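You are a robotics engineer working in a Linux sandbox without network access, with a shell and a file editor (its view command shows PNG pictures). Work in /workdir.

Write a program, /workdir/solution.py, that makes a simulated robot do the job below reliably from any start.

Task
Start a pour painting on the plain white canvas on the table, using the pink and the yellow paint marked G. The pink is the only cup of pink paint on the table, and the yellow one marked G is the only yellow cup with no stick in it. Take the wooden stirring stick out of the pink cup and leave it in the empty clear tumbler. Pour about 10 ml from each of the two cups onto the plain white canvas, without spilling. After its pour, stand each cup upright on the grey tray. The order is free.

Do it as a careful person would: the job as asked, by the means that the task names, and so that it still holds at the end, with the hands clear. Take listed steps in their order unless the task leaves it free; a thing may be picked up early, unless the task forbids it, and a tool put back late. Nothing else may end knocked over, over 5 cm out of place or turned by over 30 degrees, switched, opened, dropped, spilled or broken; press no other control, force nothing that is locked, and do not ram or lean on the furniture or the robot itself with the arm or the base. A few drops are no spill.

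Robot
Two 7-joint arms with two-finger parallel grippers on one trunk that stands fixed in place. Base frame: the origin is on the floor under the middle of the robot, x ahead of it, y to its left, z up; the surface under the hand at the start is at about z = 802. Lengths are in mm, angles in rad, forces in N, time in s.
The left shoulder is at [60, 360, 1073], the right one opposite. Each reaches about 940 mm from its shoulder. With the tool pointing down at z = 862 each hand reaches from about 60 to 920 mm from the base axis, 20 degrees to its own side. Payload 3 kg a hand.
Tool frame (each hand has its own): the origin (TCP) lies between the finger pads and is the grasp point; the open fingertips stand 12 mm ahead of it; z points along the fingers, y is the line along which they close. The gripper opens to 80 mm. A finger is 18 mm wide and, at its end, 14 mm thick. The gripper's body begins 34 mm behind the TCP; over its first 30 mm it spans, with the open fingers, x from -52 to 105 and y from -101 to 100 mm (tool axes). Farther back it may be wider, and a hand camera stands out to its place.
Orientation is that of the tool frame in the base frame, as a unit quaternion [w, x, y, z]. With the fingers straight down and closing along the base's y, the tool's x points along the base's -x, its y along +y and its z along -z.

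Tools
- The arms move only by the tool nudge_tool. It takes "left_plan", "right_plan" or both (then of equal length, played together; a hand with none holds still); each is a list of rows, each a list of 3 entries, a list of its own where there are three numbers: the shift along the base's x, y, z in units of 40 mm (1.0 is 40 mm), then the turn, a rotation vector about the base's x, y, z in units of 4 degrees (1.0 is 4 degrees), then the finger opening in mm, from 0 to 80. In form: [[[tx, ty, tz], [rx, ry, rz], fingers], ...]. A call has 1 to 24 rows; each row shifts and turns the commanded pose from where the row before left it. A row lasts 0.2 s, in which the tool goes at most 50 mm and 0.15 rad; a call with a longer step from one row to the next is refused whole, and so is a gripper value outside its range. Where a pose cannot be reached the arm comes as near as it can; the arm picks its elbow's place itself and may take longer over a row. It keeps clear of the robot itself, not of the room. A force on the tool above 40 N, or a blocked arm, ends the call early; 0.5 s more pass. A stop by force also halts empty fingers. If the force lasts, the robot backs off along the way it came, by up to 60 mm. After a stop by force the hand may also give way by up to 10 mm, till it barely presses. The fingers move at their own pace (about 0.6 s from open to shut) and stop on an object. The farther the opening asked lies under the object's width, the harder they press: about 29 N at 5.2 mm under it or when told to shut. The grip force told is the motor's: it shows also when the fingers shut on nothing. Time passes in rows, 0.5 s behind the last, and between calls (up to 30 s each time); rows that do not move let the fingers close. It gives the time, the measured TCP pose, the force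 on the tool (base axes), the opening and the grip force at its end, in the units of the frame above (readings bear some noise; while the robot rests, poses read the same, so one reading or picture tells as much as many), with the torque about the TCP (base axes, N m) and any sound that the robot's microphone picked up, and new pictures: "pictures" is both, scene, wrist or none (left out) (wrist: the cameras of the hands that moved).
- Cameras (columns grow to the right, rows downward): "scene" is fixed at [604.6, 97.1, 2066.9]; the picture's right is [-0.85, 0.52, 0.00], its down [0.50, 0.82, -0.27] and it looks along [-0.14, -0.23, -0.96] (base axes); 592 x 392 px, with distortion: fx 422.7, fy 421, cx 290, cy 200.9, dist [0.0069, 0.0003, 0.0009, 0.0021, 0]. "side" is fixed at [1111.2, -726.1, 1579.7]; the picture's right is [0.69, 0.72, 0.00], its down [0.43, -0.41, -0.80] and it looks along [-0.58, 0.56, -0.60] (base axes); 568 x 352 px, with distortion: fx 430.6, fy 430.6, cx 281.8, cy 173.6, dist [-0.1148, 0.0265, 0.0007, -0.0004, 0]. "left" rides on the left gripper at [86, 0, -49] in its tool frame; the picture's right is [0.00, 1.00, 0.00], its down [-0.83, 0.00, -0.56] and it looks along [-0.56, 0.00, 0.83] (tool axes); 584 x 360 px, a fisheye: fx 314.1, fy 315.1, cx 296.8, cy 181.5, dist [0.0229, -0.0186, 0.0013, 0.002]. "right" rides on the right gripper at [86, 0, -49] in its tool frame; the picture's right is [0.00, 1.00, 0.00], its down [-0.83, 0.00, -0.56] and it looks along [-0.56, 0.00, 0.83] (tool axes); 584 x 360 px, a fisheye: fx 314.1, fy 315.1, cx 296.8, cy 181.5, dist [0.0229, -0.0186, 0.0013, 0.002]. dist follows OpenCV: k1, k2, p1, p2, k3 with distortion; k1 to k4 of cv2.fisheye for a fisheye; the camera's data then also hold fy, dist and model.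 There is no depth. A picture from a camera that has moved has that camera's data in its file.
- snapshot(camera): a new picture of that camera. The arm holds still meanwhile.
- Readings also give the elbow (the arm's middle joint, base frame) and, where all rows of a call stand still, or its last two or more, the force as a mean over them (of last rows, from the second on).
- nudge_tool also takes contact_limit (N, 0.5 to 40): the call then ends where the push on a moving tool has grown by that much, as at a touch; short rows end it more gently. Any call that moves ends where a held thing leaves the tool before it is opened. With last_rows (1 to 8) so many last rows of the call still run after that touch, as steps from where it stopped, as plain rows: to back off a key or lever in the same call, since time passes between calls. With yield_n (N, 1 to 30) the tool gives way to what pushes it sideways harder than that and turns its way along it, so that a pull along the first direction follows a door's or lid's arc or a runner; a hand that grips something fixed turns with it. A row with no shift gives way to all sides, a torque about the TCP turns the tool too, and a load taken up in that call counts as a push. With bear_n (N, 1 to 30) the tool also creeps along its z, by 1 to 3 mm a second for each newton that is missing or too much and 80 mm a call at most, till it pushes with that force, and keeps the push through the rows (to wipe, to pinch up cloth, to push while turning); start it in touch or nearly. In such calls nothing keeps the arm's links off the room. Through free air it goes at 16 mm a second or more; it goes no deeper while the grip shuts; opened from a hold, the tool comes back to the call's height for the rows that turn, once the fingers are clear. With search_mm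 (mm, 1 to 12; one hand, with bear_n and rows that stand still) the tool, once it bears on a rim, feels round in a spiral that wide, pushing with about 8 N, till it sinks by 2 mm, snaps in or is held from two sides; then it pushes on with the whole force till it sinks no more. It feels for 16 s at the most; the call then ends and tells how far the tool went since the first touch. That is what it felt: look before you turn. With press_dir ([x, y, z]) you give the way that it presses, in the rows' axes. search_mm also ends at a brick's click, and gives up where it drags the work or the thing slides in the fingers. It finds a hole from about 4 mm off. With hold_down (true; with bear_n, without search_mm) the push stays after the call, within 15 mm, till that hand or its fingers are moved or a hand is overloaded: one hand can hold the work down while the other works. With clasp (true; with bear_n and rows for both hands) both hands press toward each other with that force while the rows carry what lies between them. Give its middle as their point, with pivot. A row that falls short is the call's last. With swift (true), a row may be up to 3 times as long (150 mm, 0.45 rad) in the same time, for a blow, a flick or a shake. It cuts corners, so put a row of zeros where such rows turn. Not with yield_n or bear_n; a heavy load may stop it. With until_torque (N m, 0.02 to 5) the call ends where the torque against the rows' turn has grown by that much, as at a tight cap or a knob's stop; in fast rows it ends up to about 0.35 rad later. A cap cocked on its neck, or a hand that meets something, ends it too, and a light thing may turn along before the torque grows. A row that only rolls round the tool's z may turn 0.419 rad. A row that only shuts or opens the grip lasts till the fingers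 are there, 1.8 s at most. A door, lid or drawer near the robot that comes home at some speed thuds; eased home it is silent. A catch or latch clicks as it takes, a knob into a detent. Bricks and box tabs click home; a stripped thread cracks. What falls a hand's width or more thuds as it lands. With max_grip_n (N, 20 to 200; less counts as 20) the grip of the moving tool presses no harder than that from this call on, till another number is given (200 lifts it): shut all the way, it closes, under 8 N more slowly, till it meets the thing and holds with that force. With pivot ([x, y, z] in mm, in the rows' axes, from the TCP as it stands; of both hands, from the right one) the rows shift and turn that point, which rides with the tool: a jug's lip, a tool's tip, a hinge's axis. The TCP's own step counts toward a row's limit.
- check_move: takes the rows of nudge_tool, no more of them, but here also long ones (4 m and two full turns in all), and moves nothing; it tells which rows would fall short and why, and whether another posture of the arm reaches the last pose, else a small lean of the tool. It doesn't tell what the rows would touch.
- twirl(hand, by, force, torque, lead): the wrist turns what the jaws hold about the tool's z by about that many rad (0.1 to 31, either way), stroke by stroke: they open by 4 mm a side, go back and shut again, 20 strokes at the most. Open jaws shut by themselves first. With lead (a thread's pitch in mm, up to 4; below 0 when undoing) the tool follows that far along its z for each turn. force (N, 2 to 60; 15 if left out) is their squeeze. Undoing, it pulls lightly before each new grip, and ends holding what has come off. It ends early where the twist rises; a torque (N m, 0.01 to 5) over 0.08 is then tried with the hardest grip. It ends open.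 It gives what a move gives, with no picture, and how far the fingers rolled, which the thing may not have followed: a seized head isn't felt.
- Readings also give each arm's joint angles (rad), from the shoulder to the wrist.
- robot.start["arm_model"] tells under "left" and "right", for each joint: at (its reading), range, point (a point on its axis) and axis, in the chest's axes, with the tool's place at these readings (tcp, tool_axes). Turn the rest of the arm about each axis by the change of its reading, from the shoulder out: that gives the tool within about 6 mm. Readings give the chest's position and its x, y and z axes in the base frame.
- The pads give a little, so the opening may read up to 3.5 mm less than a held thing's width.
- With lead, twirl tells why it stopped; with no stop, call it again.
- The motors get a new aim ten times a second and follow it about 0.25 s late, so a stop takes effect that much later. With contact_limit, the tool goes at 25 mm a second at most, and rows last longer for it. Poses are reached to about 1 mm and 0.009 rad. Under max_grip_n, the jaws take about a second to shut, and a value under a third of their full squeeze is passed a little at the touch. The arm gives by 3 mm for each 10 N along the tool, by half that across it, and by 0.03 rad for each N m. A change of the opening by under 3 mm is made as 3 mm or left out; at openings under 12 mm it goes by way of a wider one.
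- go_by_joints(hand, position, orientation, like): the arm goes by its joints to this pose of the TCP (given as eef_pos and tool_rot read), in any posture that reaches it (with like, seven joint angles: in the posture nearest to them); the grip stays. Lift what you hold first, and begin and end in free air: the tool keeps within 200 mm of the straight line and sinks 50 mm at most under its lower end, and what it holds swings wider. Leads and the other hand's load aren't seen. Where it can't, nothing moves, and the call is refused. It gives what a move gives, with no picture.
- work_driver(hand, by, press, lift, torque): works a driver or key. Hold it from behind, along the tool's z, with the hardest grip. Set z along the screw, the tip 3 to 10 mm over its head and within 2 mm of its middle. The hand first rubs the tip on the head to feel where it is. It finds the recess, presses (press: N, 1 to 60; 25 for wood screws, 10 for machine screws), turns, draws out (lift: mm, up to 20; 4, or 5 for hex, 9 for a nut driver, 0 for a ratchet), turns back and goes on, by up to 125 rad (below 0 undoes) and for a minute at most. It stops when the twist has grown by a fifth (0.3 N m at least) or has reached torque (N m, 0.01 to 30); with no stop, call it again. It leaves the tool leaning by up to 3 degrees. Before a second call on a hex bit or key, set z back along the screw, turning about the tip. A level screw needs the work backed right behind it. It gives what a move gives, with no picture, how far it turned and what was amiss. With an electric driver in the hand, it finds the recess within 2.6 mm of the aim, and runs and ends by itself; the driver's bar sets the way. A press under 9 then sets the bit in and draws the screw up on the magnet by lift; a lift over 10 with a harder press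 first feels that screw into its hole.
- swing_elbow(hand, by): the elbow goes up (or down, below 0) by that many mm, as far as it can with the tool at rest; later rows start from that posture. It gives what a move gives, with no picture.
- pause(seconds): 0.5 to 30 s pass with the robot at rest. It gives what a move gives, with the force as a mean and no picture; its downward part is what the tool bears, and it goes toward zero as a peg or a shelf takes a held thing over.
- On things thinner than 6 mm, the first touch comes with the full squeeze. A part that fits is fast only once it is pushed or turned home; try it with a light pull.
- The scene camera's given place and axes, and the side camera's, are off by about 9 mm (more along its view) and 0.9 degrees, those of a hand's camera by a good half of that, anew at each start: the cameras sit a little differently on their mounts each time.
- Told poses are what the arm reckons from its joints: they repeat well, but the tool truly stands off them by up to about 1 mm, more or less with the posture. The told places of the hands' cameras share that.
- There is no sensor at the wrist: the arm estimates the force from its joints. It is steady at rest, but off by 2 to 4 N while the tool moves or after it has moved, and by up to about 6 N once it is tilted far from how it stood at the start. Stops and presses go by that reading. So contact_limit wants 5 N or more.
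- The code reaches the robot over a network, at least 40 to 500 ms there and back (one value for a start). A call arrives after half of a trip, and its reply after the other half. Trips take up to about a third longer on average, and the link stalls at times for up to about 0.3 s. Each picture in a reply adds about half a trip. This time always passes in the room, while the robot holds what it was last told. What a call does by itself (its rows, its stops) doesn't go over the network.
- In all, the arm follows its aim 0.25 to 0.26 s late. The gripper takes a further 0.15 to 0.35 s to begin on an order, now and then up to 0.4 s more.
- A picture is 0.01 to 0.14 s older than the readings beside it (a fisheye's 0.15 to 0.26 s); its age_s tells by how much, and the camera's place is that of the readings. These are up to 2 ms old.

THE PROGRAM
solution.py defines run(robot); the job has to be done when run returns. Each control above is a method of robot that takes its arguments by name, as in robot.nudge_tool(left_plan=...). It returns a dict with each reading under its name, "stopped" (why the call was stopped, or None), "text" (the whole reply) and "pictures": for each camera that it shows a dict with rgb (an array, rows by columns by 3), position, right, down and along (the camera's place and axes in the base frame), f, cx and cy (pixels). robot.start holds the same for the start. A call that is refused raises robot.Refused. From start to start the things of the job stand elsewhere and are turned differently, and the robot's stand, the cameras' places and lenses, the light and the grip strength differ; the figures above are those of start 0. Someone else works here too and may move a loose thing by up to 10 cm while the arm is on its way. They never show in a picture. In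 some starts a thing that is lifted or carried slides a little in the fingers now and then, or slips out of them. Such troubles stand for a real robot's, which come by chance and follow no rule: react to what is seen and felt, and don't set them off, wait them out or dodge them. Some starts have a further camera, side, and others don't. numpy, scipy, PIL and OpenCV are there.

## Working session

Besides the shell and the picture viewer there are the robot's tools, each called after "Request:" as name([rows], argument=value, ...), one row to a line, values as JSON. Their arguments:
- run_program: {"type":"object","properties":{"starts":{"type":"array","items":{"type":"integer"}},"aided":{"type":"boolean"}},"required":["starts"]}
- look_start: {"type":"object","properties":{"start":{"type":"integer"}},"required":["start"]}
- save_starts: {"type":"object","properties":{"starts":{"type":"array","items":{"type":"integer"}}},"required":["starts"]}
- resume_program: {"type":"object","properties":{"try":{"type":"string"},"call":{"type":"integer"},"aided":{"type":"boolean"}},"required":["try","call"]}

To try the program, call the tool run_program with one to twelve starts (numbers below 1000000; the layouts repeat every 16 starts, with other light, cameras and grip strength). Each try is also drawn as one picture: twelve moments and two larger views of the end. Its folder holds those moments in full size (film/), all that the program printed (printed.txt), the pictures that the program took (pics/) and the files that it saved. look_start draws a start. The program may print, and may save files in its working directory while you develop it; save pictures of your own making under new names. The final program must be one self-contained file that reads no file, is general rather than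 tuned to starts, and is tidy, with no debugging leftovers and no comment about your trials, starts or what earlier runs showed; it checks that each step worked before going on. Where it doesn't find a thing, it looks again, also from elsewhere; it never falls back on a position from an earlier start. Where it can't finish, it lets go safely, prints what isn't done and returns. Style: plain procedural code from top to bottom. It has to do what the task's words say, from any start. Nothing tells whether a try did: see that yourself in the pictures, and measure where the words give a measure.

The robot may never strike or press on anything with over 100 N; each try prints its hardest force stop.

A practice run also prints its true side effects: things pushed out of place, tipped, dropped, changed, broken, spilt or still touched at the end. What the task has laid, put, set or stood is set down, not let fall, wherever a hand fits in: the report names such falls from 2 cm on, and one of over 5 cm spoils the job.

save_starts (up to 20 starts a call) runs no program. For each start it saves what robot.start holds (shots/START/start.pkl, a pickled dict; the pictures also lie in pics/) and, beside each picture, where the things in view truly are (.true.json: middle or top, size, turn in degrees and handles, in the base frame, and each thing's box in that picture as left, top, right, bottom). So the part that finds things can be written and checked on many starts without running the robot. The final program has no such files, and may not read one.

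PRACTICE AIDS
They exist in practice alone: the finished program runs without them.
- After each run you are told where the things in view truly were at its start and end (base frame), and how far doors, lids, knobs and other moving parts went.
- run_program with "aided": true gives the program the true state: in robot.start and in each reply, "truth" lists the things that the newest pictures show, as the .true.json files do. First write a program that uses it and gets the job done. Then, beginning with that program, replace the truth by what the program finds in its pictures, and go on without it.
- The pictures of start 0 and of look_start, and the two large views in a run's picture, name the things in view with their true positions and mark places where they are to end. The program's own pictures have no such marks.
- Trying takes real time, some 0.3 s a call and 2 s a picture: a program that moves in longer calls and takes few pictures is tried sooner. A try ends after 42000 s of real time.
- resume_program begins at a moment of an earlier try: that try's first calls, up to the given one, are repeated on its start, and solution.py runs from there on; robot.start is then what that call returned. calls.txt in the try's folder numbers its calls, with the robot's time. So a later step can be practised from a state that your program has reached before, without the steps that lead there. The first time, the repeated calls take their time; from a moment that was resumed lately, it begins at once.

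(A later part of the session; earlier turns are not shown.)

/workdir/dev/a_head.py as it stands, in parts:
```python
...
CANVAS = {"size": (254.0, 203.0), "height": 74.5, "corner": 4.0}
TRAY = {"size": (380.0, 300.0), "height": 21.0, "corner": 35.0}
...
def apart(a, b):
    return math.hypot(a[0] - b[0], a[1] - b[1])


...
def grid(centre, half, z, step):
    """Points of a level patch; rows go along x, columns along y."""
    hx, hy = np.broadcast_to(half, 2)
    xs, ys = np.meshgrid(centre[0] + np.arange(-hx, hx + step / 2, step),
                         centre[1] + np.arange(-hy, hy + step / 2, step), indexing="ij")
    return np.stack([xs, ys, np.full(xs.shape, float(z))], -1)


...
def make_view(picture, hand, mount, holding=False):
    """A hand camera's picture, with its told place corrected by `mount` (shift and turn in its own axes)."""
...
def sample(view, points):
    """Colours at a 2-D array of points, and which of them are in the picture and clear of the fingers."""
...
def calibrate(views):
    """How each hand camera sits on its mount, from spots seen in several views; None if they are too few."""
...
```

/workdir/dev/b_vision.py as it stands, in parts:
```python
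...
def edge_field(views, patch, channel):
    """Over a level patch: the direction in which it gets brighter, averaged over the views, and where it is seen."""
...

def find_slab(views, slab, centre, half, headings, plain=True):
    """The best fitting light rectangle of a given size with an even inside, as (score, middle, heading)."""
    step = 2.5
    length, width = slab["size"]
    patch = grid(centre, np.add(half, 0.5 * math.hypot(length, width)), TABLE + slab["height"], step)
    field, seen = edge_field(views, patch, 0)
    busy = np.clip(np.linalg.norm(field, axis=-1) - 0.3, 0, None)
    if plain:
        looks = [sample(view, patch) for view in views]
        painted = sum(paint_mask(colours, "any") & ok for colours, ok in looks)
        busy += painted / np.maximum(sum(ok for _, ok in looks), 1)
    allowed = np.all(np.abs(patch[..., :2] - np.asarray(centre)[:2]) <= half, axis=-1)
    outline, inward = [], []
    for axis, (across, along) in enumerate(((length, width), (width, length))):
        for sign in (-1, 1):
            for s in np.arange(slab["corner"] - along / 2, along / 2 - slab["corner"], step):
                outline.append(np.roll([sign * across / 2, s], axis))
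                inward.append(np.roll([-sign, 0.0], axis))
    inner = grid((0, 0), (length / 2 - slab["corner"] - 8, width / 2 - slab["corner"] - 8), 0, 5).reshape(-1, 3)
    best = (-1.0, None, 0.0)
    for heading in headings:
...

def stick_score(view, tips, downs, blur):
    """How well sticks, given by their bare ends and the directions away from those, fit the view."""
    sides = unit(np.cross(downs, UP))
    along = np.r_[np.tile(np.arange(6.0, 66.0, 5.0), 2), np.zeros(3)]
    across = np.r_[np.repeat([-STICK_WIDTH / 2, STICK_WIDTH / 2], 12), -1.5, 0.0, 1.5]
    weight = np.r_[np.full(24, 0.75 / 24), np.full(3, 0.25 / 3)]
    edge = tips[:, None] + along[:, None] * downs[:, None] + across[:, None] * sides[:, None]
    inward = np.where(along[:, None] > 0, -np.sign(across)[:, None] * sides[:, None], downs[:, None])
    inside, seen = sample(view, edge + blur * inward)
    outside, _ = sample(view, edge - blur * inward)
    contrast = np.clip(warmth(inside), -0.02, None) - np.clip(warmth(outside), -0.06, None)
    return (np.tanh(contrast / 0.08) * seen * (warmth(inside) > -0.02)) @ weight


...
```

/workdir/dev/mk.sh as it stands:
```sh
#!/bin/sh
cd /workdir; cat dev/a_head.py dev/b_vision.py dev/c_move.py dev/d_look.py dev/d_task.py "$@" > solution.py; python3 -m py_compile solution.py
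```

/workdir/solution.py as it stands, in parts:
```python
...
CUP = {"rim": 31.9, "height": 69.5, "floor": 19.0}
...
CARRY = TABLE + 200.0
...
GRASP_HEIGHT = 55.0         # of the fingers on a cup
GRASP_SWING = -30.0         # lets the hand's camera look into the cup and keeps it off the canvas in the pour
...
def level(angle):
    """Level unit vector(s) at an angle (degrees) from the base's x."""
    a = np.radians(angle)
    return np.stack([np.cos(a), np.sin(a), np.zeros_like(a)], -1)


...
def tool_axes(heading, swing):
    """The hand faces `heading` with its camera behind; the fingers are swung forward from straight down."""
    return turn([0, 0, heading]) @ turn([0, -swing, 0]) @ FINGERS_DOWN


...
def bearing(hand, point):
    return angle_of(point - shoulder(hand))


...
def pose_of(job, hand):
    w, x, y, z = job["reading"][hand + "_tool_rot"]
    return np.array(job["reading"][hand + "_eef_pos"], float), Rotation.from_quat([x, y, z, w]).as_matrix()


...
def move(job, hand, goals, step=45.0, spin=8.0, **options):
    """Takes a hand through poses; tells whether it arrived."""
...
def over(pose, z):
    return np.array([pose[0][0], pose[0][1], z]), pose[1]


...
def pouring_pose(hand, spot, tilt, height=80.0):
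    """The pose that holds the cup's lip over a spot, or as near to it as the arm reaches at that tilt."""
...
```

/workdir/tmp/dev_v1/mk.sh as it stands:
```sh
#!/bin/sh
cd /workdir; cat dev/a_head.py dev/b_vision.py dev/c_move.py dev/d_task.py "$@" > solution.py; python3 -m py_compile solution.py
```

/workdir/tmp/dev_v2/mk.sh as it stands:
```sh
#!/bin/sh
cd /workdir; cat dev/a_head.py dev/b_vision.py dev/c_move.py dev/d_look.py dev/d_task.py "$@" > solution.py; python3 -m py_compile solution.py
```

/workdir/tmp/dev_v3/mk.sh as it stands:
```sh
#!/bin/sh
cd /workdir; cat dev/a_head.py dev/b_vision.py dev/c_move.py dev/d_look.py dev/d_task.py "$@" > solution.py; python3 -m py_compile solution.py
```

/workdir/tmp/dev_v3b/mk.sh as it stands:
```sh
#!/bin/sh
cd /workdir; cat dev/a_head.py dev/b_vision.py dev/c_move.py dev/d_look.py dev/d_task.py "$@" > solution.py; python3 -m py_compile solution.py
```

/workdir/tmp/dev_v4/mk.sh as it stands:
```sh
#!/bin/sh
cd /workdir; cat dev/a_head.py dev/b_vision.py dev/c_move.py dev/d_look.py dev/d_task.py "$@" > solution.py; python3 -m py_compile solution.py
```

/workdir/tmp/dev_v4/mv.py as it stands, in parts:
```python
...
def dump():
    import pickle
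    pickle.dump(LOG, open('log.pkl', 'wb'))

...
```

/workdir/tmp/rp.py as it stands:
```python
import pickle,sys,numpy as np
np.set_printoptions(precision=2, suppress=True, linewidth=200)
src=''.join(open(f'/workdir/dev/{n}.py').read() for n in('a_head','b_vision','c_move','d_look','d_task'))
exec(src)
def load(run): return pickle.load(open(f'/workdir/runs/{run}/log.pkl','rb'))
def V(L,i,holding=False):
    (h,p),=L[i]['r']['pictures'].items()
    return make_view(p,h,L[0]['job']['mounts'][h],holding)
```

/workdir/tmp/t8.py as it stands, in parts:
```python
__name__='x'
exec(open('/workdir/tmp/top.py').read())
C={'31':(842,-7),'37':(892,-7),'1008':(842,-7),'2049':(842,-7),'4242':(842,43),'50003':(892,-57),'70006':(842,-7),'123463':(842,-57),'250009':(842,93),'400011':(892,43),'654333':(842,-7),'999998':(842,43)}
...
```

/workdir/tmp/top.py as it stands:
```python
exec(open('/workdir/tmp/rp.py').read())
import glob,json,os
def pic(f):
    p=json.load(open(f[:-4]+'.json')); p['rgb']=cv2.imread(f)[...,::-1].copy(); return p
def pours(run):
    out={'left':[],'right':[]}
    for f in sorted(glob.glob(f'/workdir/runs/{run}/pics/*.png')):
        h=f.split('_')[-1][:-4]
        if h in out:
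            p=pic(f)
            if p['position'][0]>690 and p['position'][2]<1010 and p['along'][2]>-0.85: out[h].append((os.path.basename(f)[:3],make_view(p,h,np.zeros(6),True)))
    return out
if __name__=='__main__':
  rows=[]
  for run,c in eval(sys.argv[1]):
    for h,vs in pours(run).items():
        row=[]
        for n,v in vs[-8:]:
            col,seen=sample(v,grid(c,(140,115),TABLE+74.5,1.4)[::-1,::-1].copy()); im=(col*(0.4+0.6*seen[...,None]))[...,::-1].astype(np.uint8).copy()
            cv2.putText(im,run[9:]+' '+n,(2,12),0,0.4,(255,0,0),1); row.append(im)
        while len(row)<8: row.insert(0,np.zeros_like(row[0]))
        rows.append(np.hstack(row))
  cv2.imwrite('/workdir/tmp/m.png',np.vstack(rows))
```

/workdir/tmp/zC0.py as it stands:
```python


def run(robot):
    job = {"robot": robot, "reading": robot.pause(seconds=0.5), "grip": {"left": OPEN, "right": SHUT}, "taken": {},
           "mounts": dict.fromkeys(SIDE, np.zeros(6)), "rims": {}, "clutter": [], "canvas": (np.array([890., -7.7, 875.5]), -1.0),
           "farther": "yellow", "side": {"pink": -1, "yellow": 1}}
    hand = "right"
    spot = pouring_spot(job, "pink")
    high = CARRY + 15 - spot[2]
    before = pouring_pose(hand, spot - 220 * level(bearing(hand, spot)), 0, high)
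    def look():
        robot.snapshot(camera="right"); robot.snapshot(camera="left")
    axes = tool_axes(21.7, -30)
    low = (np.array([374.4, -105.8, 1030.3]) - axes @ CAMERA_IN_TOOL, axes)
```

View /workdir/tmp/m.png

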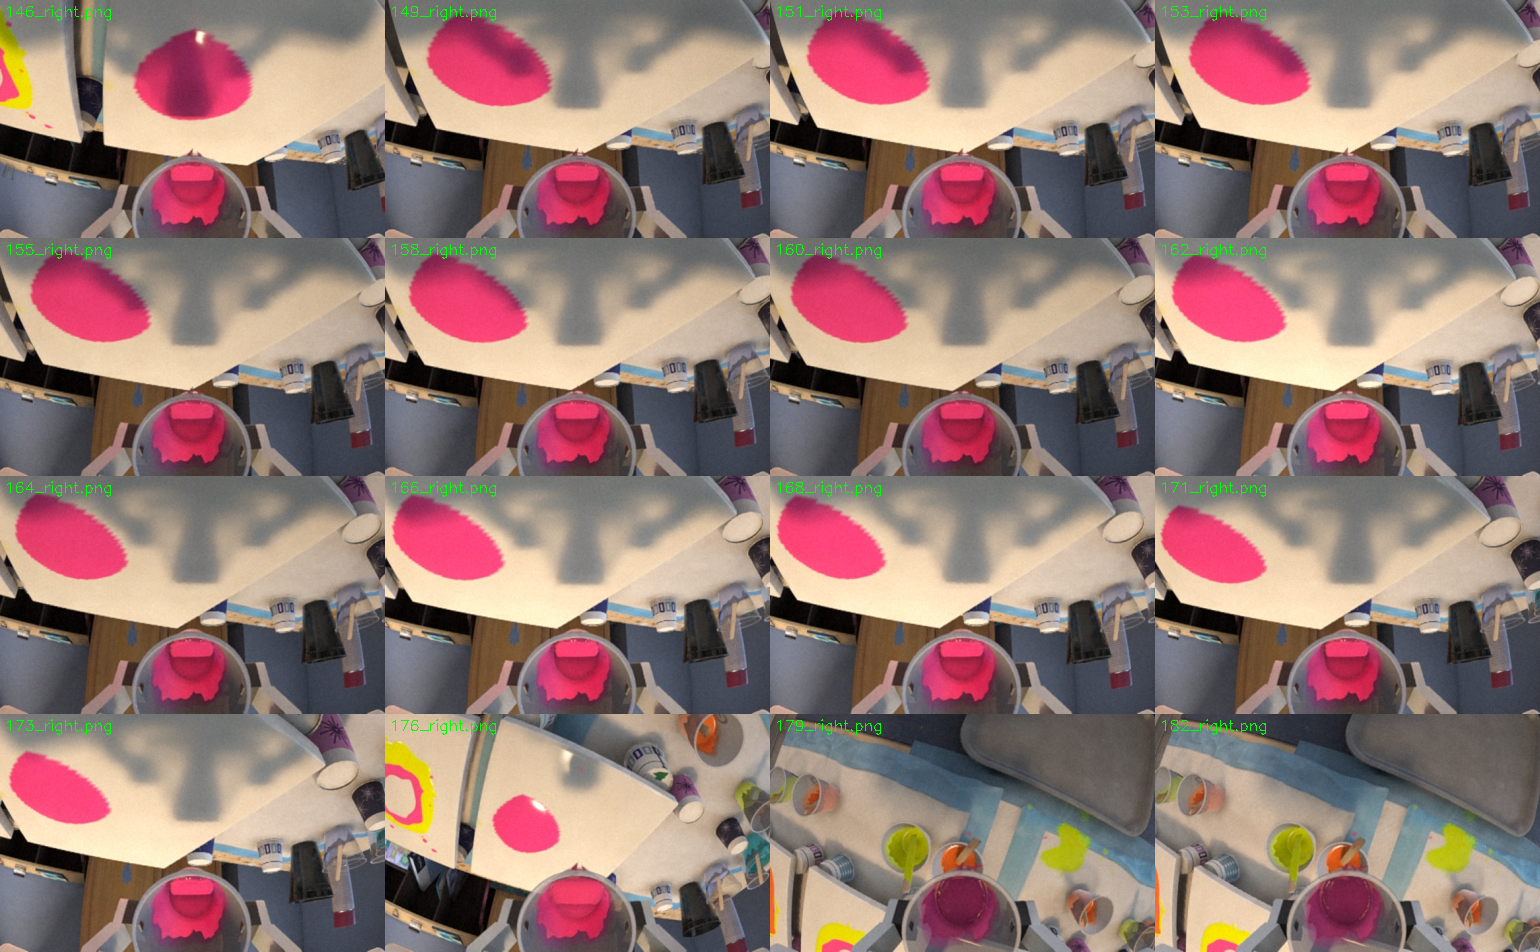

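```bash
cd /workdir && python3 - <<'E'
import glob,cv2,numpy as np
d='/workdir/runs/030_start37/pics/'
ims=[cv2.resize(cv2.imread(d+f'{n}_right.png')[0:300,170:430],None,fx=1.5,fy=1.5,interpolation=cv2.INTER_CUBIC) for n in (146,151,160,173,176,179,182)]
ims.append(cv2.resize(cv2.imread(sorted(glob.glob(d+'*_left.png'))[-1])[130:330,340:513],(390,450),interpolation=cv2.INTER_CUBIC))
cv2.imwrite('/workdir/tmp/m.png',np.vstack([np.hstack(ims[:4]),np.hstack(ims[4:])]))
E
```

```text
(no output)
```

View /workdir/tmp/m.png

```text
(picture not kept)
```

```bash
cd /workdir; cp tmp/zC0.py tmp/zC4.py && cat >> tmp/zC4.py <<'E'
    out = level(bearing(hand, spot))
    def lip():
        p, a = pose_of(job, hand)
        return p + a @ tool_axes(0, GRASP_SWING).T @ [-CUP["rim"], 0, CUP["height"] - GRASP_HEIGHT]
    p, a = pouring_pose(hand, spot, 30, high)
    print("lip at usual stop", p + a @ tool_axes(0, GRASP_SWING).T @ [-CUP["rim"], 0, CUP["height"] - GRASP_HEIGHT])
    move(job, hand, [pouring_pose(hand, spot - 80 * out, 40, high)], step=22, spin=5)
    robot.snapshot(camera="right"); print(job["reading"]["clock"], lip())
    for d in (95, 105, 112, 119, 126, 140):
        move(job, hand, [pouring_pose(hand, spot - d * out, 40 if d < 100 else 34, high)], step=1, spin=5)
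        robot.snapshot(camera="right"); print(job["reading"]["clock"], lip())
    robot.pause(seconds=2); look()
E
sh dev/mk.sh tmp/zC4.py
```

```text
(no output)
```

Request:
resume_program(try="021_start37", call=116)

```text
start 37: the program ran to its end; ended at 232 s after 18 calls; force stops 0; side effects: cup G pink is still touched; picture: runs/031_start37/film.png
truly, at the start (base frame, mm): pink-tipped cup-g stirring stick middle [493.0, -267.0, 853.0], turned -12.0 degrees; plastic tumbler middle [388.0, -491.0, 836.0], turned 121.0 degrees; paint cup middle [509.0, -270.0, 836.0], turned -90.0 degrees; white canvas middle [892.0, -7.0, 868.0], turned -91.0 degrees; drip tray middle [390.0, -10.0, 811.0], turned -90.0 degrees; paint cup middle [505.0, 471.0, 835.0], turned 63.0 degrees; orange-tipped cup-a stirring stick middle [675.0, -361.0, 856.0], turned -108.0 degrees; yellow-tipped cup-a stirring stick middle [685.0, -448.0, 856.0], turned -114.0 degrees; paint cup middle [670.0, -377.0, 837.0], turned -90.0 degrees; paint cup middle [678.0, -463.0, 837.0], turned -90.0 degrees; yellow-tipped cup-l stirring stick middle [694.0, -192.0, 854.0], turned -147.0 degrees
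truly, at the end (base frame, mm): pink-tipped cup-g stirring stick middle [375.0, -490.0, 848.0], turned -9.0 degrees; plastic tumbler middle [388.0, -491.0, 836.0], turned 121.0 degrees; paint cup middle [784.0, -84.0, 1000.0], turned -104.0 degrees; white canvas middle [892.0, -7.0, 868.0], turned -91.0 degrees; drip tray middle [390.0, -10.0, 811.0], turned -90.0 degrees; paint cup middle [505.0, 471.0, 835.0], turned 63.0 degrees; paper cup middle [764.0, -91.0, 831.0], turned -75.0 degrees; orange-tipped cup-l stirring stick middle [666.0, -129.0, 854.0], turned -9.0 degrees; paper cup middle [772.0, -166.0, 831.0], turned -85.0 degrees; paint cup middle [681.0, -131.0, 837.0], turned -90.0 degrees; yellow-tipped cup-l stirring stick middle [694.0, -192.0, 854.0], turned -147.0 degrees; paint cup middle [682.0, -200.0, 837.0], turned -90.0 degrees; paper cup middle [764.0, 66.0, 831.0], turned -82.0 degrees; ring patterned canvas middle [896.0, -237.0, 868.0], turned -92.0 degrees; orange-tipped cup-g stirring stick middle [684.0, 73.0, 856.0], turned 99.0 degrees; paint cup middle [681.0, 89.0, 837.0], turned -90.0 degrees
lip at usual stop [ 752.59231899  -96.68508565 1012.60736835]
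211.5 [ 788.69148802  -83.35311118 1006.43257838]
214.1 [ 783.0712455   -85.21323006 1006.54061614]
218.4 [ 768.02983839  -89.69722277 1009.96072547]
220.0 [ 766.02983839  -91.79722277 1009.76072547]
222.4 [ 760.75476648  -93.48182295 1011.04998257]
225.2 [ 754.06068612  -95.94351023 1009.53208723]
229.3 [ 740.63109992  -99.80656007 1010.97322457]
```

```bash
cd /workdir && sh dev/mk.sh; python3 - <<'E'
import glob,cv2,numpy as np
fs=sorted(glob.glob('/workdir/runs/031_start37/pics/*_right.png'))[1:]
ims=[cv2.resize(cv2.imread(f)[0:300,170:430],None,fx=1.5,fy=1.5,interpolation=cv2.INTER_CUBIC) for f in fs]
cv2.imwrite('/workdir/tmp/m.png',np.vstack([np.hstack(ims[:4]),np.hstack(ims[4:8])]))
E
```

```text
(no output)
```

View /workdir/tmp/m.png

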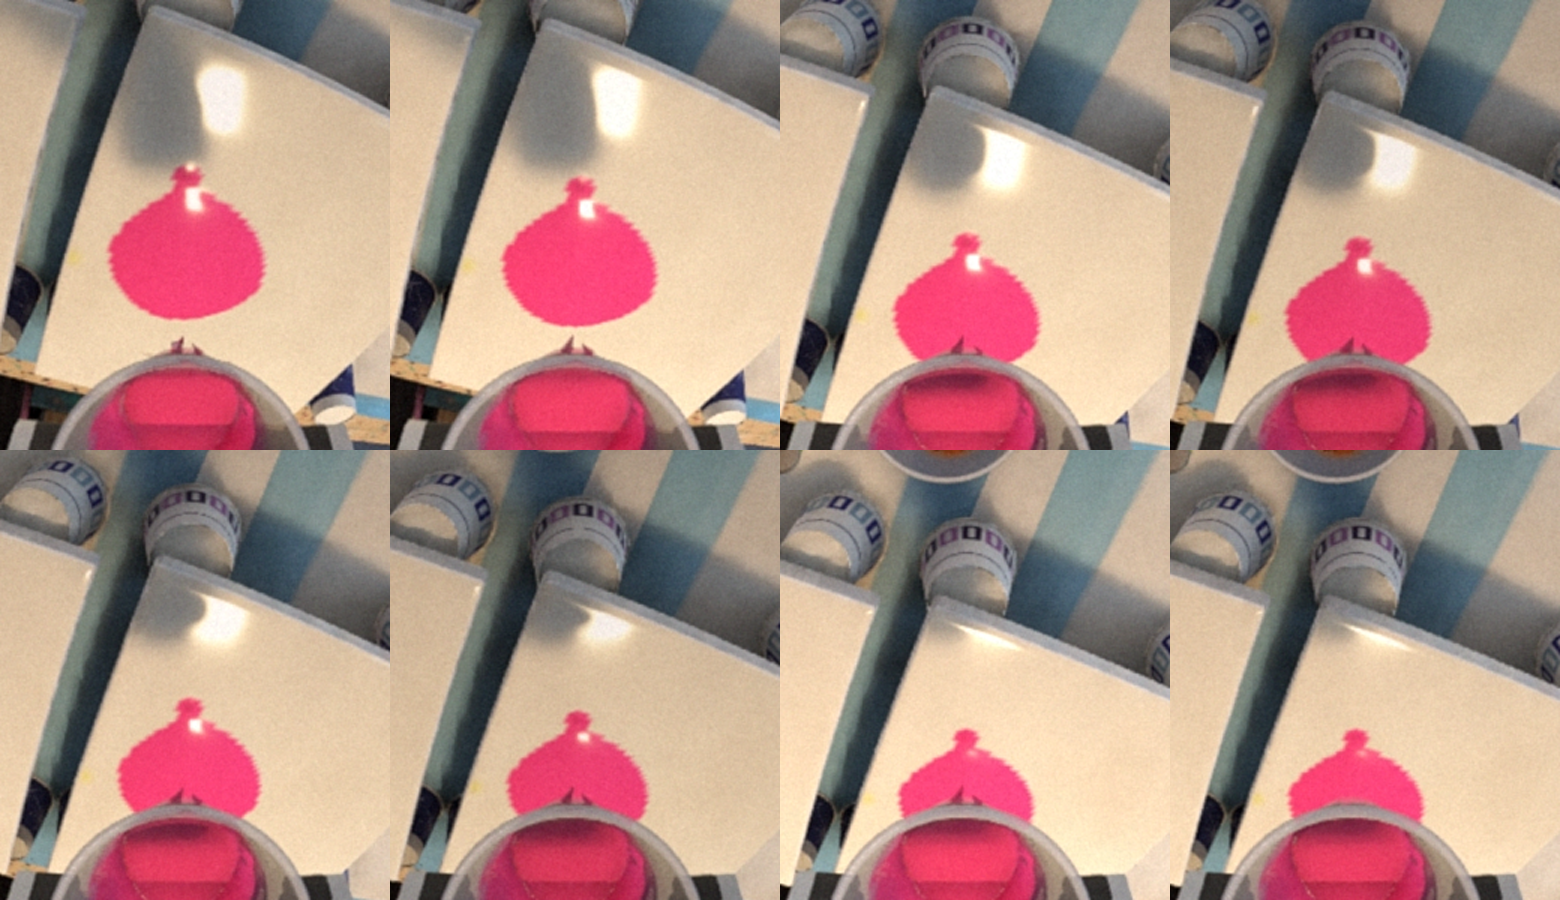

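```bash
cd /workdir; cp tmp/zC0.py tmp/zC5.py && cat >> tmp/zC5.py <<'E'
    def snap():
        robot.snapshot(camera="right"); print(job["reading"]["clock"])
    job["reading"] = robot.pause(seconds=18); snap()
    for tilt, h in ((50, 105), (40, high), (30, high)):
        move(job, hand, [pouring_pose(hand, spot, tilt, h)], step=4, spin=1); snap()
    move(job, hand, [before], step=6, spin=1.5); snap()
    job["reading"] = robot.pause(seconds=3); snap()
    move(job, hand, [over(low, CARRY)], step=30, spin=6); snap()
    move(job, hand, [low], step=20); snap()
E
sh dev/mk.sh tmp/zC5.py
cat > tmp/lipv.py <<'E'
import glob,cv2,sys,numpy as np
fs=sorted(glob.glob(f'/workdir/runs/{sys.argv[1]}/pics/*_right.png'))[1:]
ims=[cv2.resize(cv2.imread(f)[0:300,170:430],None,fx=1.3,fy=1.3,interpolation=cv2.INTER_CUBIC) for f in fs]
while len(ims)%4: ims.append(ims[0]*0)
cv2.imwrite('/workdir/tmp/m.png',np.vstack([np.hstack(ims[i:i+4]) for i in range(0,len(ims),4)]))
E
```

```text
(no output)
```

Request:
resume_program(try="021_start37", call=116)

```text
start 37: the program ran to its end; ended at 253 s after 17 calls; force stops 0; side effects: cup G pink is still touched; picture: runs/032_start37/film.png
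truly, at the start (base frame, mm): pink-tipped cup-g stirring stick middle [493.0, -267.0, 853.0], turned -12.0 degrees; plastic tumbler middle [388.0, -491.0, 836.0], turned 121.0 degrees; paint cup middle [509.0, -270.0, 836.0], turned -90.0 degrees; white canvas middle [892.0, -7.0, 868.0], turned -91.0 degrees; drip tray middle [390.0, -10.0, 811.0], turned -90.0 degrees; paint cup middle [505.0, 471.0, 835.0], turned 63.0 degrees; orange-tipped cup-a stirring stick middle [675.0, -361.0, 856.0], turned -108.0 degrees; yellow-tipped cup-a stirring stick middle [685.0, -448.0, 856.0], turned -114.0 degrees; paint cup middle [670.0, -377.0, 837.0], turned -90.0 degrees; paint cup middle [678.0, -463.0, 837.0], turned -90.0 degrees; yellow-tipped cup-l stirring stick middle [694.0, -192.0, 854.0], turned -147.0 degrees
truly, at the end (base frame, mm): pink-tipped cup-g stirring stick middle [375.0, -490.0, 848.0], turned -9.0 degrees; plastic tumbler middle [388.0, -491.0, 836.0], turned 121.0 degrees; paint cup middle [421.0, -88.0, 925.0], turned -109.0 degrees; white canvas middle [892.0, -7.0, 868.0], turned -91.0 degrees; drip tray middle [390.0, -10.0, 811.0], turned -90.0 degrees; paint cup middle [505.0, 471.0, 835.0], turned 63.0 degrees; orange-tipped cup-l stirring stick middle [667.0, -129.0, 853.0], turned -8.0 degrees; paint cup middle [681.0, -131.0, 837.0], turned -90.0 degrees; paint cup middle [682.0, -200.0, 837.0], turned -90.0 degrees; yellow-tipped cup-l stirring stick middle [694.0, -192.0, 854.0], turned -147.0 degrees; orange-tipped cup-g stirring stick middle [684.0, 73.0, 856.0], turned 99.0 degrees; paint cup middle [681.0, 89.0, 837.0], turned -90.0 degrees; orange-tipped cup-p stirring stick middle [710.0, 337.0, 854.0], turned -150.0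 degrees; paper cup middle [764.0, -91.0, 831.0], turned -75.0 degrees; plastic tumbler middle [681.0, 410.0, 838.0], turned -90.0 degrees; yellow-tipped cup-p stirring stick middle [694.0, 249.0, 854.0], turned 36.0 degrees
228.3
231.3
235.4
238.7
243.9
247.6
250.6
252.3
```

```bash
cd /workdir && sh dev/mk.sh; python3 tmp/lipv.py 032_start37
```

```text
(no output)
```

View /workdir/tmp/m.png

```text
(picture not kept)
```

```bash
cd /workdir; cat > tmp/oc.py <<'E'
import sys; sys.argv=['x']
__name__='x'
exec(open('/workdir/tmp/top.py').read())
def crop(f,c,z,half=45):
    h=f.split('_')[-1][:-4]; v=make_view(pic(f),h,np.zeros(6),False)
    col,seen=sample(v,grid(c,half,z,half/110)); im=col[...,::-1].astype(np.uint8).copy()[:220,:220].copy()
    cv2.putText(im,f.split('/')[3][:3]+' '+os.path.basename(f)[:5],(2,14),0,0.5,(0,255,0),1); return im,v
fs=['029_start37/pics/149_right','026_start37/pics/152_right','027_start37/pics/152_right','027_start37/pics/160_right','030_start37/pics/182_right']
fs=['/workdir/runs/'+f+'.png' for f in fs]+[sorted(glob.glob('/workdir/runs/032_start37/pics/*_right.png'))[6]]
rows=[np.hstack([crop(f,(681,-131),812)[0] for f in fs])]
ims=[]
for f in sorted(glob.glob('/workdir/runs/021_start37/pics/*_[lr]*.png')):
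    im,v=crop(f,(681,-131),825,60)
    d=v['origin']-[681,-131,820]
    if np.hypot(d[0],d[1])/d[2]<1.3 and sample(v,np.array([[[681.,-131,820]]]))[1].all(): ims.append(im)
while len(ims)%6: ims.append(ims[0]*0)
rows+=[np.hstack(ims[i:i+6]) for i in range(0,len(ims),6)]
cv2.imwrite('/workdir/tmp/m.png',np.vstack(rows[:4]))
E
python3 tmp/oc.py
```

```text
(no output)
```

View /workdir/tmp/m.png

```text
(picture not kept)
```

```bash
cd /workdir; mkdir -p tmp/dev_v5 && cp dev/[a-d]_*.py tmp/dev_v5/; ls shots | tr '\n' ' '; ls -d runs/0{13,14,15}_* | tr '\n' ' '; python3 - <<'E'
exec(open('/workdir/tmp/rp.py').read())
import glob,os
for d in sorted(glob.glob('/workdir/runs/01[345]_*')):
    if not os.path.exists(d+'/log.pkl'): continue
    j=load(os.path.basename(d))[0]['job']
    if 'canvas' not in j: continue
    cl={tuple(np.round(r[:2]).astype(int).tolist()) for r,_,_ in j.get('clutter',[])}
    print(os.path.basename(d), 'canvas',j['canvas'][0][:2].round(),j['canvas'][1],'tray',j['tray'][0][:2].round(), len(cl), sorted([c for c in cl if abs(c[1])<280 and c[0]<1000],key=lambda c:c[1]))
E
```

```text
0 1 10 11 12 13 14 15 16 17 18 19 2 3 4 5 6 7 8 9 runs/013_start0 runs/013_start2 runs/013_start3 runs/013_start9 runs/014_start17 runs/014_start20 runs/014_start21 runs/014_start22 runs/014_start23 runs/014_start24 runs/014_start25 runs/014_start26 runs/014_start27 runs/014_start28 runs/014_start29 runs/014_start30 runs/015_start21 runs/015_start22 runs/015_start26 runs/015_start28 013_start0 canvas [840.  -5.] -1.0 tray [326.  -7.] 8 [(632, -200), (630, -130), (632, 90), (656, 258)]
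013_start2 canvas [840.  42.] -1.0 tray [338.  41.] 10 [(632, -150), (630, -81), (630, 140)]
013_start3 canvas [892. -58.] -1.0 tray [391. -59.] 8 [(682, -249), (682, -180), (682, 40), (706, 208)]
013_start9 canvas [842.  92.] -1.0 tray [341.  91.] 9 [(620, -278), (632, -100), (630, -32), (630, 189)]
014_start17 canvas [842.  -8.] -1.0 tray [333. -32.] 8 [(634, -201), (632, -132), (632, 88), (656, 258)]
014_start20 canvas [892. -55.] -1.0 tray [396. -44.] 8 [(682, -249), (682, -180), (682, 40), (706, 208)]
014_start21 canvas [890.  -8.] -1.0 tray [391.  -9.] 9 [(682, -201), (680, -132), (682, 88)]
014_start22 canvas [842.  -8.] -1.0 tray [311.  11.] 8 [(632, -201), (632, -130), (632, 90), (656, 260)]
014_start23 canvas [842. -58.] -1.0 tray [341. -59.] 8 [(632, -250), (632, -182), (632, 39), (656, 208)]
014_start24 canvas [892.  42.] -1.0 tray [393.  26.] 9 [(682, -152), (682, -82), (682, 140)]
014_start25 canvas [842.  92.] -1.0 tray [341.  88.] 12 [(620, -278), (632, -100), (632, -32), (632, 189)]
014_start26 canvas [842.  -8.] -1.0 tray [341. -12.] 8 [(632, -201), (630, -132), (632, 88), (656, 258)]
014_start27 canvas [890.  45.] -1.0 tray [388.  93.] 9 [(680, -152), (680, -81), (680, 140)]
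014_start28 canvas [842. -58.] -1.0 tray [341. -62.] 8 [(632, -250), (630, -182), (632, 38), (656, 207), (648, 279)]
014_start29 canvas [840.  -8.] -1.0 tray [341. -12.] 9 [(630, -201), (630, -132), (630, 88), (656, 258)]
014_start30 canvas [842.  42.] -1.0 tray [361.  41.] 9 [(630, -152), (630, -82), (632, 140)]
015_start21 canvas [890.  -8.] -1.2662860337845103 tray [388. -11.] 9 [(682, -201), (680, -132), (682, 88), (706, 258)]
015_start22 canvas [843.  -5.] -0.375557339909502 tray [310.  10.] 7 [(632, -200), (632, -130), (632, 90), (656, 260)]
015_start26 canvas [842.  -6.] -0.9326516434205274 tray [342. -10.] 8 [(632, -201), (632, -132), (632, 88), (658, 258)]
015_start28 canvas [841. -58.] -1.7679374046697305 tray [341. -58.] 8 [(632, -250), (630, -182), (632, 38), (656, 207), (648, 279)]
```

```bash
cd /workdir && cat > tmp/sl.py <<'E'
import sys
from multiprocessing import Pool
_n=__name__; __name__='x'
exec(open('/workdir/tmp/top.py').read())
__name__=_n
def one(d):
    cv2.setNumThreads(1)
    fs=sorted(glob.glob(d+'/pics/*_left.png')+glob.glob(d+'/pics/*_right.png'))
    H=lambda f:f.split('_')[-1][:-4]
    mounts=calibrate([make_view(pic(f),H(f),np.zeros(6)) for f in fs[:12]])
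    views=[make_view(pic(f),H(f),mounts[H(f)]) for f in fs[:12]]
    job={}
    for name, slab, centre in (("canvas", CANVAS, (750, 0)), ("tray", TRAY, (450, 0))):
        score, middle, heading = find_slab(views, slab, centre, (270, 480), range(0, 180, 3), name == "canvas")
        job[name] = find_slab(views, slab, middle, 10, heading + np.arange(-2, 3), name == "canvas")[1:]
    out=[]
    for a,b in zip(fs[12:],fs[13:]):
        if H(a)=='left' and H(b)=='right' and int(os.path.basename(b)[:3])-int(os.path.basename(a)[:3])<6:
            pa,pb=pic(a),pic(b)
            hold='left' if pa['position'][2]<pb['position'][2] else 'right'
            p=pa if hold=='left' else pb
            name='canvas' if p['position'][0]>540 and p['position'][2]>1050 else 'tray'
            out.append((d,a,b,hold,name,mounts,job[name]))
    return out
if __name__=='__main__':
    ds=sorted(sum([glob.glob('/workdir/runs/'+p+'_*') for p in sys.argv[2:]],[]))
    with Pool(4) as P: r=sum(P.map(one,ds),[])
    pickle.dump(r,open(sys.argv[1],'wb')); print(len(r))
E
nproc; time OMP_NUM_THREADS=1 python3 tmp/sl.py tmp/sl.pkl 021
cat > tmp/sl2.py <<'E'
import sys
_n=__name__; __name__='x'
exec(open('/workdir/tmp/top.py').read())
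for d,a,b,hold,name,mounts,(middle,heading) in pickle.load(open(sys.argv[1],'rb')):
    slab=CANVAS if name=='canvas' else TRAY
    views=[make_view(pic(f),h,mounts[h],h==hold) for f,h in((a,'left'),(b,'right'))]
    stays = find_slab(views, slab, middle, 4, [heading], False)[0]
    score, m, h = find_slab(views, slab, middle, 120, heading + np.arange(-44, 45, 2), False)
    print(os.path.basename(d)[9:],os.path.basename(a)[:3],hold,name,'stays %.2f best %.2f'%(stays,score),(m-middle)[:2].round(),h-heading)
E
python3 tmp/sl2.py tmp/sl.pkl
```

```text
2
48
1008 087 right canvas stays 0.84 best 0.83 [-0. -0.] 0.0
1008 151 right tray stays 0.78 best 0.77 [-2.  0.] 0.0
1008 186 left canvas stays 0.67 best 0.68 [-0. -0.] 0.0
1008 257 left tray stays 0.71 best 0.71 [0. 0.] 0.0
123463 085 right canvas stays 0.80 best 0.80 [ 2. -0.] 0.0
123463 149 right tray stays 0.74 best 0.74 [0. 0.] 0.0
123463 184 left canvas stays 0.73 best 0.72 [-0. -3.] 0.0
123463 249 left tray stays 0.65 best 0.65 [ 0. -2.] 0.0
2049 087 right canvas stays 0.84 best 0.82 [ 2. -0.] 0.0
2049 151 right tray stays 0.70 best 0.69 [-2.  0.] 0.0
2049 186 left canvas stays 0.66 best 0.65 [-0. -0.] 0.0
2049 251 left tray stays 0.55 best 0.55 [0. 0.] 0.0
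250009 084 right canvas stays 0.87 best 0.88 [-0. -0.] 0.0
250009 149 right tray stays 0.78 best 0.78 [-2.  3.] 0.0
250009 184 left canvas stays 0.54 best 0.53 [-0. -0.] 0.0
250009 255 left tray stays 0.66 best 0.66 [0. 0.] 0.0
31 087 right canvas stays 0.84 best 0.85 [ 2. -0.] 0.0
31 151 right tray stays 0.80 best 0.80 [-2.  0.] 0.0
31 186 left canvas stays 0.64 best 0.65 [-0. -3.] 0.0
31 257 left tray stays 0.74 best 0.74 [ 0. -2.] 0.0
37 085 right canvas stays 0.87 best 0.88 [-3. -0.] 0.0
37 149 right tray stays 0.80 best 0.80 [0. 0.] 0.0
37 185 left canvas stays 0.71 best 0.71 [-0. -0.] 0.0
37 250 left tray stays 0.70 best 0.71 [0. 0.] 0.0
400011 085 right canvas stays 0.86 best 0.85 [2. 2.] 0.0
400011 155 right tray stays 0.54 best 0.55 [0. 0.] 0.0
400011 191 left canvas stays 0.77 best 0.77 [-0. -0.] 0.0
400011 256 left tray stays 0.62 best 0.62 [0. 0.] 0.0
4242 085 right canvas stays 0.85 best 0.85 [-3.  2.] 0.0
4242 149 right tray stays 0.78 best 0.78 [-2.  0.] 0.0
4242 186 left canvas stays 0.66 best 0.65 [-0. -0.] 0.0
4242 256 left tray stays 0.76 best 0.77 [ 0. -2.] 0.0
50003 087 right canvas stays 0.82 best 0.83 [-0. -0.] 0.0
50003 151 right tray stays 0.79 best 0.80 [0. 0.] 0.0
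50003 186 left canvas stays 0.77 best 0.78 [-0. -3.] 0.0
50003 257 left tray stays 0.74 best 0.74 [0. 0.] 0.0
654333 086 right canvas stays 0.83 best 0.82 [ 2. -3.] 0.0
654333 151 right tray stays 0.77 best 0.77 [0. 0.] 0.0
654333 186 left canvas stays 0.64 best 0.65 [ 2. -0.] 0.0
654333 257 left tray stays 0.71 best 0.71 [0. 0.] 0.0
70006 087 right canvas stays 0.85 best 0.85 [-0.  2.] 0.0
70006 145 right tray stays 0.79 best 0.79 [0. 0.] 0.0
70006 180 left canvas stays 0.68 best 0.67 [-3. -0.] 0.0
70006 251 left tray stays 0.73 best 0.72 [-2.  0.] 0.0
999998 084 right canvas stays 0.81 best 0.80 [-3. -0.] 0.0
999998 149 right tray stays 0.72 best 0.71 [3. 3.] 0.0
999998 184 left canvas stays 0.33 best 0.48 [45. -5.] -2.0
999998 255 left tray stays 0.70 best 0.70 [0. 0.] 0.0
real	1m25.777s
user	2m37.941s
sys	0m9.652s
```

```bash
cd /workdir && cat > tmp/sl3.py <<'E'
import sys
_n=__name__; __name__='x'
exec(open('/workdir/tmp/top.py').read())
rows=[]
for d,a,b,hold,name,mounts,(middle,heading) in pickle.load(open('tmp/sl.pkl','rb')):
    if '999998' in d and name=='canvas':
        row=[]
        print(middle,heading)
        for f,h in((a,'left'),(b,'right')):
            v=make_view(pic(f),h,mounts[h],h==hold)
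            col,seen=sample(v,grid(middle,220,middle[2],1)[::-1,::-1].copy()); im=(col*(0.4+0.6*seen[...,None]))[...,::-1].astype(np.uint8).copy()
            cv2.rectangle(im,(220-101,220-127),(220+101,220+127),(0,0,255),1); row.append(im)
        rows.append(np.hstack(row))
cv2.imwrite('/workdir/tmp/m.png',np.vstack(rows))
E
python3 tmp/sl3.py
```

```text
[842.35  42.35 875.5 ] -1.0
[842.35  42.35 875.5 ] -1.0
```

View /workdir/tmp/m.png

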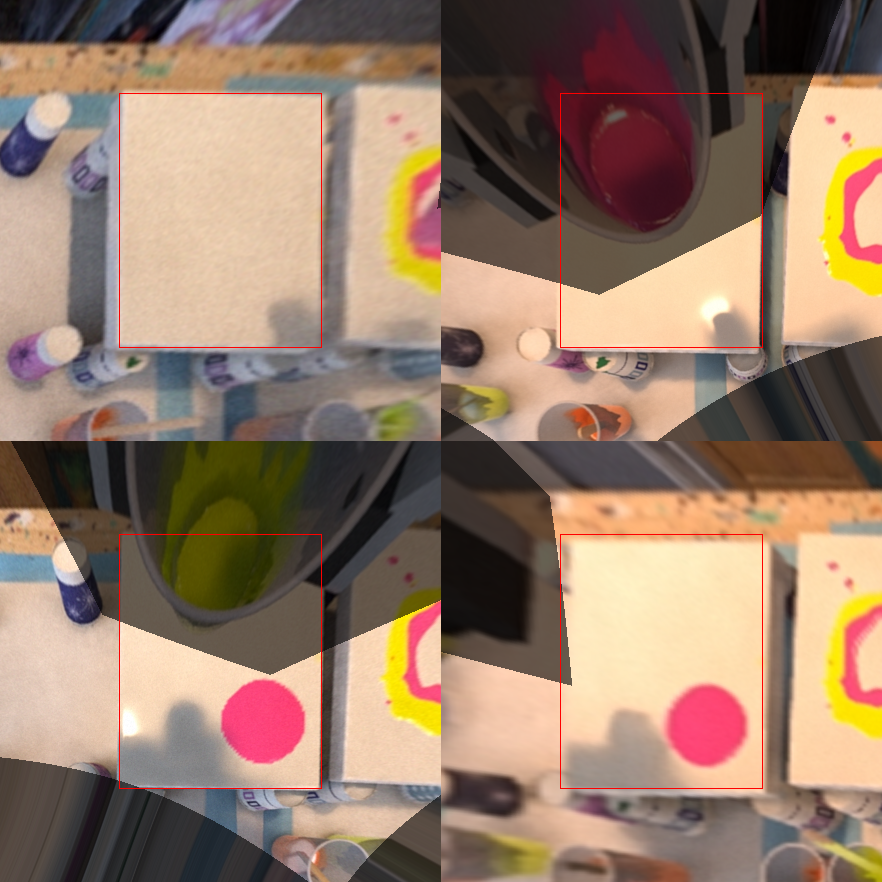

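```bash
cd /workdir && cat > tmp/sl4.py <<'E'
import sys
_n=__name__; __name__='x'
exec(open('/workdir/tmp/top.py').read())
import inspect
s=open('/workdir/dev/b_vision.py').read()
s=s[s.index('def find_slab'):s.index('def stick_score')]
s=s.replace('plain=True)','plain=True,ch=0,avoid=None)').replace("    if plain:","    field=edge_field(views,patch,ch)[0]\n    if plain:").replace("    outline, inward = [], []","    if avoid is not None: allowed&=np.linalg.norm((patch-avoid)[...,:2],axis=-1)>22\n    outline, inward = [], []")
exec(s)
R={}
for d,a,b,hold,name,mounts,(middle,heading) in pickle.load(open(sys.argv[1],'rb')):
    slab=CANVAS if name=='canvas' else TRAY
    views=[make_view(pic(f),h,mounts[h],h==hold) for f,h in((a,'left'),(b,'right'))]
    for ch in range(3):
        stays = find_slab(views, slab, middle, 4, [heading], False,ch)[0]
        score, m, h = find_slab(views, slab, middle, 120, heading + np.arange(-12, 13, 2), False,ch,middle)
        R.setdefault((name,ch),[]).append((stays,score))
for k,v in sorted(R.items()):
    v=np.array(v); print(k,'stays',np.sort(v[:,0])[:4],'other',np.sort(v[:,1])[-4:],'margin',np.sort(v[:,0]-v[:,1])[:4])
E
python3 tmp/sl4.py tmp/sl.pkl
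```

```text
('canvas', 0) stays [0.33 0.54 0.64 0.64] other [0.51 0.52 0.53 0.56] margin [-0.14  0.04  0.13  0.17]
('canvas', 1) stays [0.47 0.58 0.67 0.67] other [0.48 0.49 0.49 0.51] margin [0.02 0.09 0.19 0.19]
('canvas', 2) stays [0.44 0.58 0.65 0.66] other [0.45 0.45 0.47 0.51] margin [0.04 0.14 0.24 0.25]
('tray', 0) stays [0.54 0.55 0.62 0.65] other [0.43 0.45 0.48 0.48] margin [0.09 0.14 0.22 0.28]
('tray', 1) stays [0.42 0.48 0.5  0.63] other [0.4  0.43 0.44 0.45] margin [-0.02  0.07  0.2   0.22]
('tray', 2) stays [0.47 0.5  0.51 0.58] other [0.38 0.38 0.39 0.39] margin [0.13 0.2  0.24 0.25]
```

```bash
cd /workdir; cat > tmp/sl5.py <<'E'
import sys
from multiprocessing import Pool
_n=__name__; __name__='x'
exec(open('/workdir/tmp/top.py').read())
__name__=_n
s=open('/workdir/tmp/dev_v5/b_vision.py').read()
s=s[s.index('def find_slab'):s.index('def stick_score')]
s=s.replace('plain=True)','plain=True,ch=0,avoid=None)').replace("    if plain:","    field=edge_field(views,patch,ch)[0]\n    if plain:").replace("    outline, inward = [], []","    if avoid is not None: allowed&=np.linalg.norm((patch-avoid)[...,:2],axis=-1)>22\n    outline, inward = [], []")
exec(s)
def one(d):
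    cv2.setNumThreads(1)
    fs=sorted(glob.glob(d+'/pics/*_left.png')+glob.glob(d+'/pics/*_right.png'))
    H=lambda f:f.split('_')[-1][:-4]
    mounts=calibrate([make_view(pic(f),H(f),np.zeros(6)) for f in fs[:12]])
    views=[make_view(pic(f),H(f),mounts[H(f)]) for f in fs[:12]]
    out=os.path.basename(d)
    for name, slab, centre in (("canvas", CANVAS, (750, 0)), ("tray", TRAY, (450, 0))):
        ms=[]
        for ch in (0,2):
            score, middle, heading = find_slab(views, slab, centre, (270, 480), range(0, 180, 3), name == "canvas",ch)
            s2 = find_slab(views, slab, centre, (270, 480), range(0, 180, 3), name == "canvas",ch,middle)[0]
            out+=' | %s%d %.2f/%.2f'%(name[0],ch,score,s2); ms.append(middle)
        out+=' d%.0f'%apart(*ms)
    return out
if __name__=='__main__':
    ds=sorted(glob.glob('/workdir/runs/021_*')+glob.glob('/workdir/runs/019_*'))
    with Pool(2) as P: print('\n'.join(P.map(one,ds)))
E
OMP_NUM_THREADS=1 python3 tmp/sl5.py
```

```text
019_start21 | c0 0.85/0.56 | c2 0.68/0.42 d4 | t0 0.91/0.47 | t2 0.88/0.41 d2
019_start22 | c0 0.85/0.48 | c2 0.78/0.44 d4 | t0 0.90/0.51 | t2 0.88/0.47 d0
019_start25 | c0 0.86/0.51 | c2 0.80/0.45 d2 | t0 0.89/0.50 | t2 0.87/0.49 d0
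019_start26 | c0 0.86/0.53 | c2 0.76/0.46 d4 | t0 0.92/0.50 | t2 0.88/0.46 d0
019_start27 | c0 0.85/0.50 | c2 0.72/0.39 d4 | t0 0.76/0.56 | t2 0.78/0.52 d0
019_start30 | c0 0.83/0.48 | c2 0.74/0.43 d2 | t0 0.86/0.50 | t2 0.77/0.39 d2
021_start1008 | c0 0.85/0.56 | c2 0.75/0.45 d0 | t0 0.91/0.49 | t2 0.89/0.46 d0
021_start123463 | c0 0.85/0.48 | c2 0.73/0.40 d0 | t0 0.92/0.53 | t2 0.90/0.43 d2
021_start2049 | c0 0.86/0.48 | c2 0.73/0.37 d2 | t0 0.82/0.55 | t2 0.80/0.47 d0
021_start250009 | c0 0.82/0.48 | c2 0.78/0.45 d0 | t0 0.91/0.51 | t2 0.88/0.49 d2
021_start31 | c0 0.87/0.55 | c2 0.76/0.46 d0 | t0 0.92/0.54 | t2 0.89/0.45 d0
021_start37 | c0 0.82/0.53 | c2 0.78/0.47 d2 | t0 0.92/0.48 | t2 0.87/0.43 d0
021_start400011 | c0 0.86/0.46 | c2 0.78/0.40 d2 | t0 0.72/0.62 | t2 0.72/0.50 d2
021_start4242 | c0 0.85/0.46 | c2 0.75/0.42 d2 | t0 0.93/0.50 | t2 0.90/0.44 d0
021_start50003 | c0 0.83/0.50 | c2 0.74/0.44 d0 | t0 0.91/0.47 | t2 0.87/0.42 d0
021_start654333 | c0 0.85/0.47 | c2 0.75/0.39 d0 | t0 0.91/0.49 | t2 0.87/0.43 d0
021_start70006 | c0 0.87/0.50 | c2 0.74/0.40 d4 | t0 0.90/0.47 | t2 0.87/0.42 d2
021_start999998 | c0 0.84/0.45 | c2 0.76/0.41 d2 | t0 0.85/0.52 | t2 0.76/0.41 d2
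```

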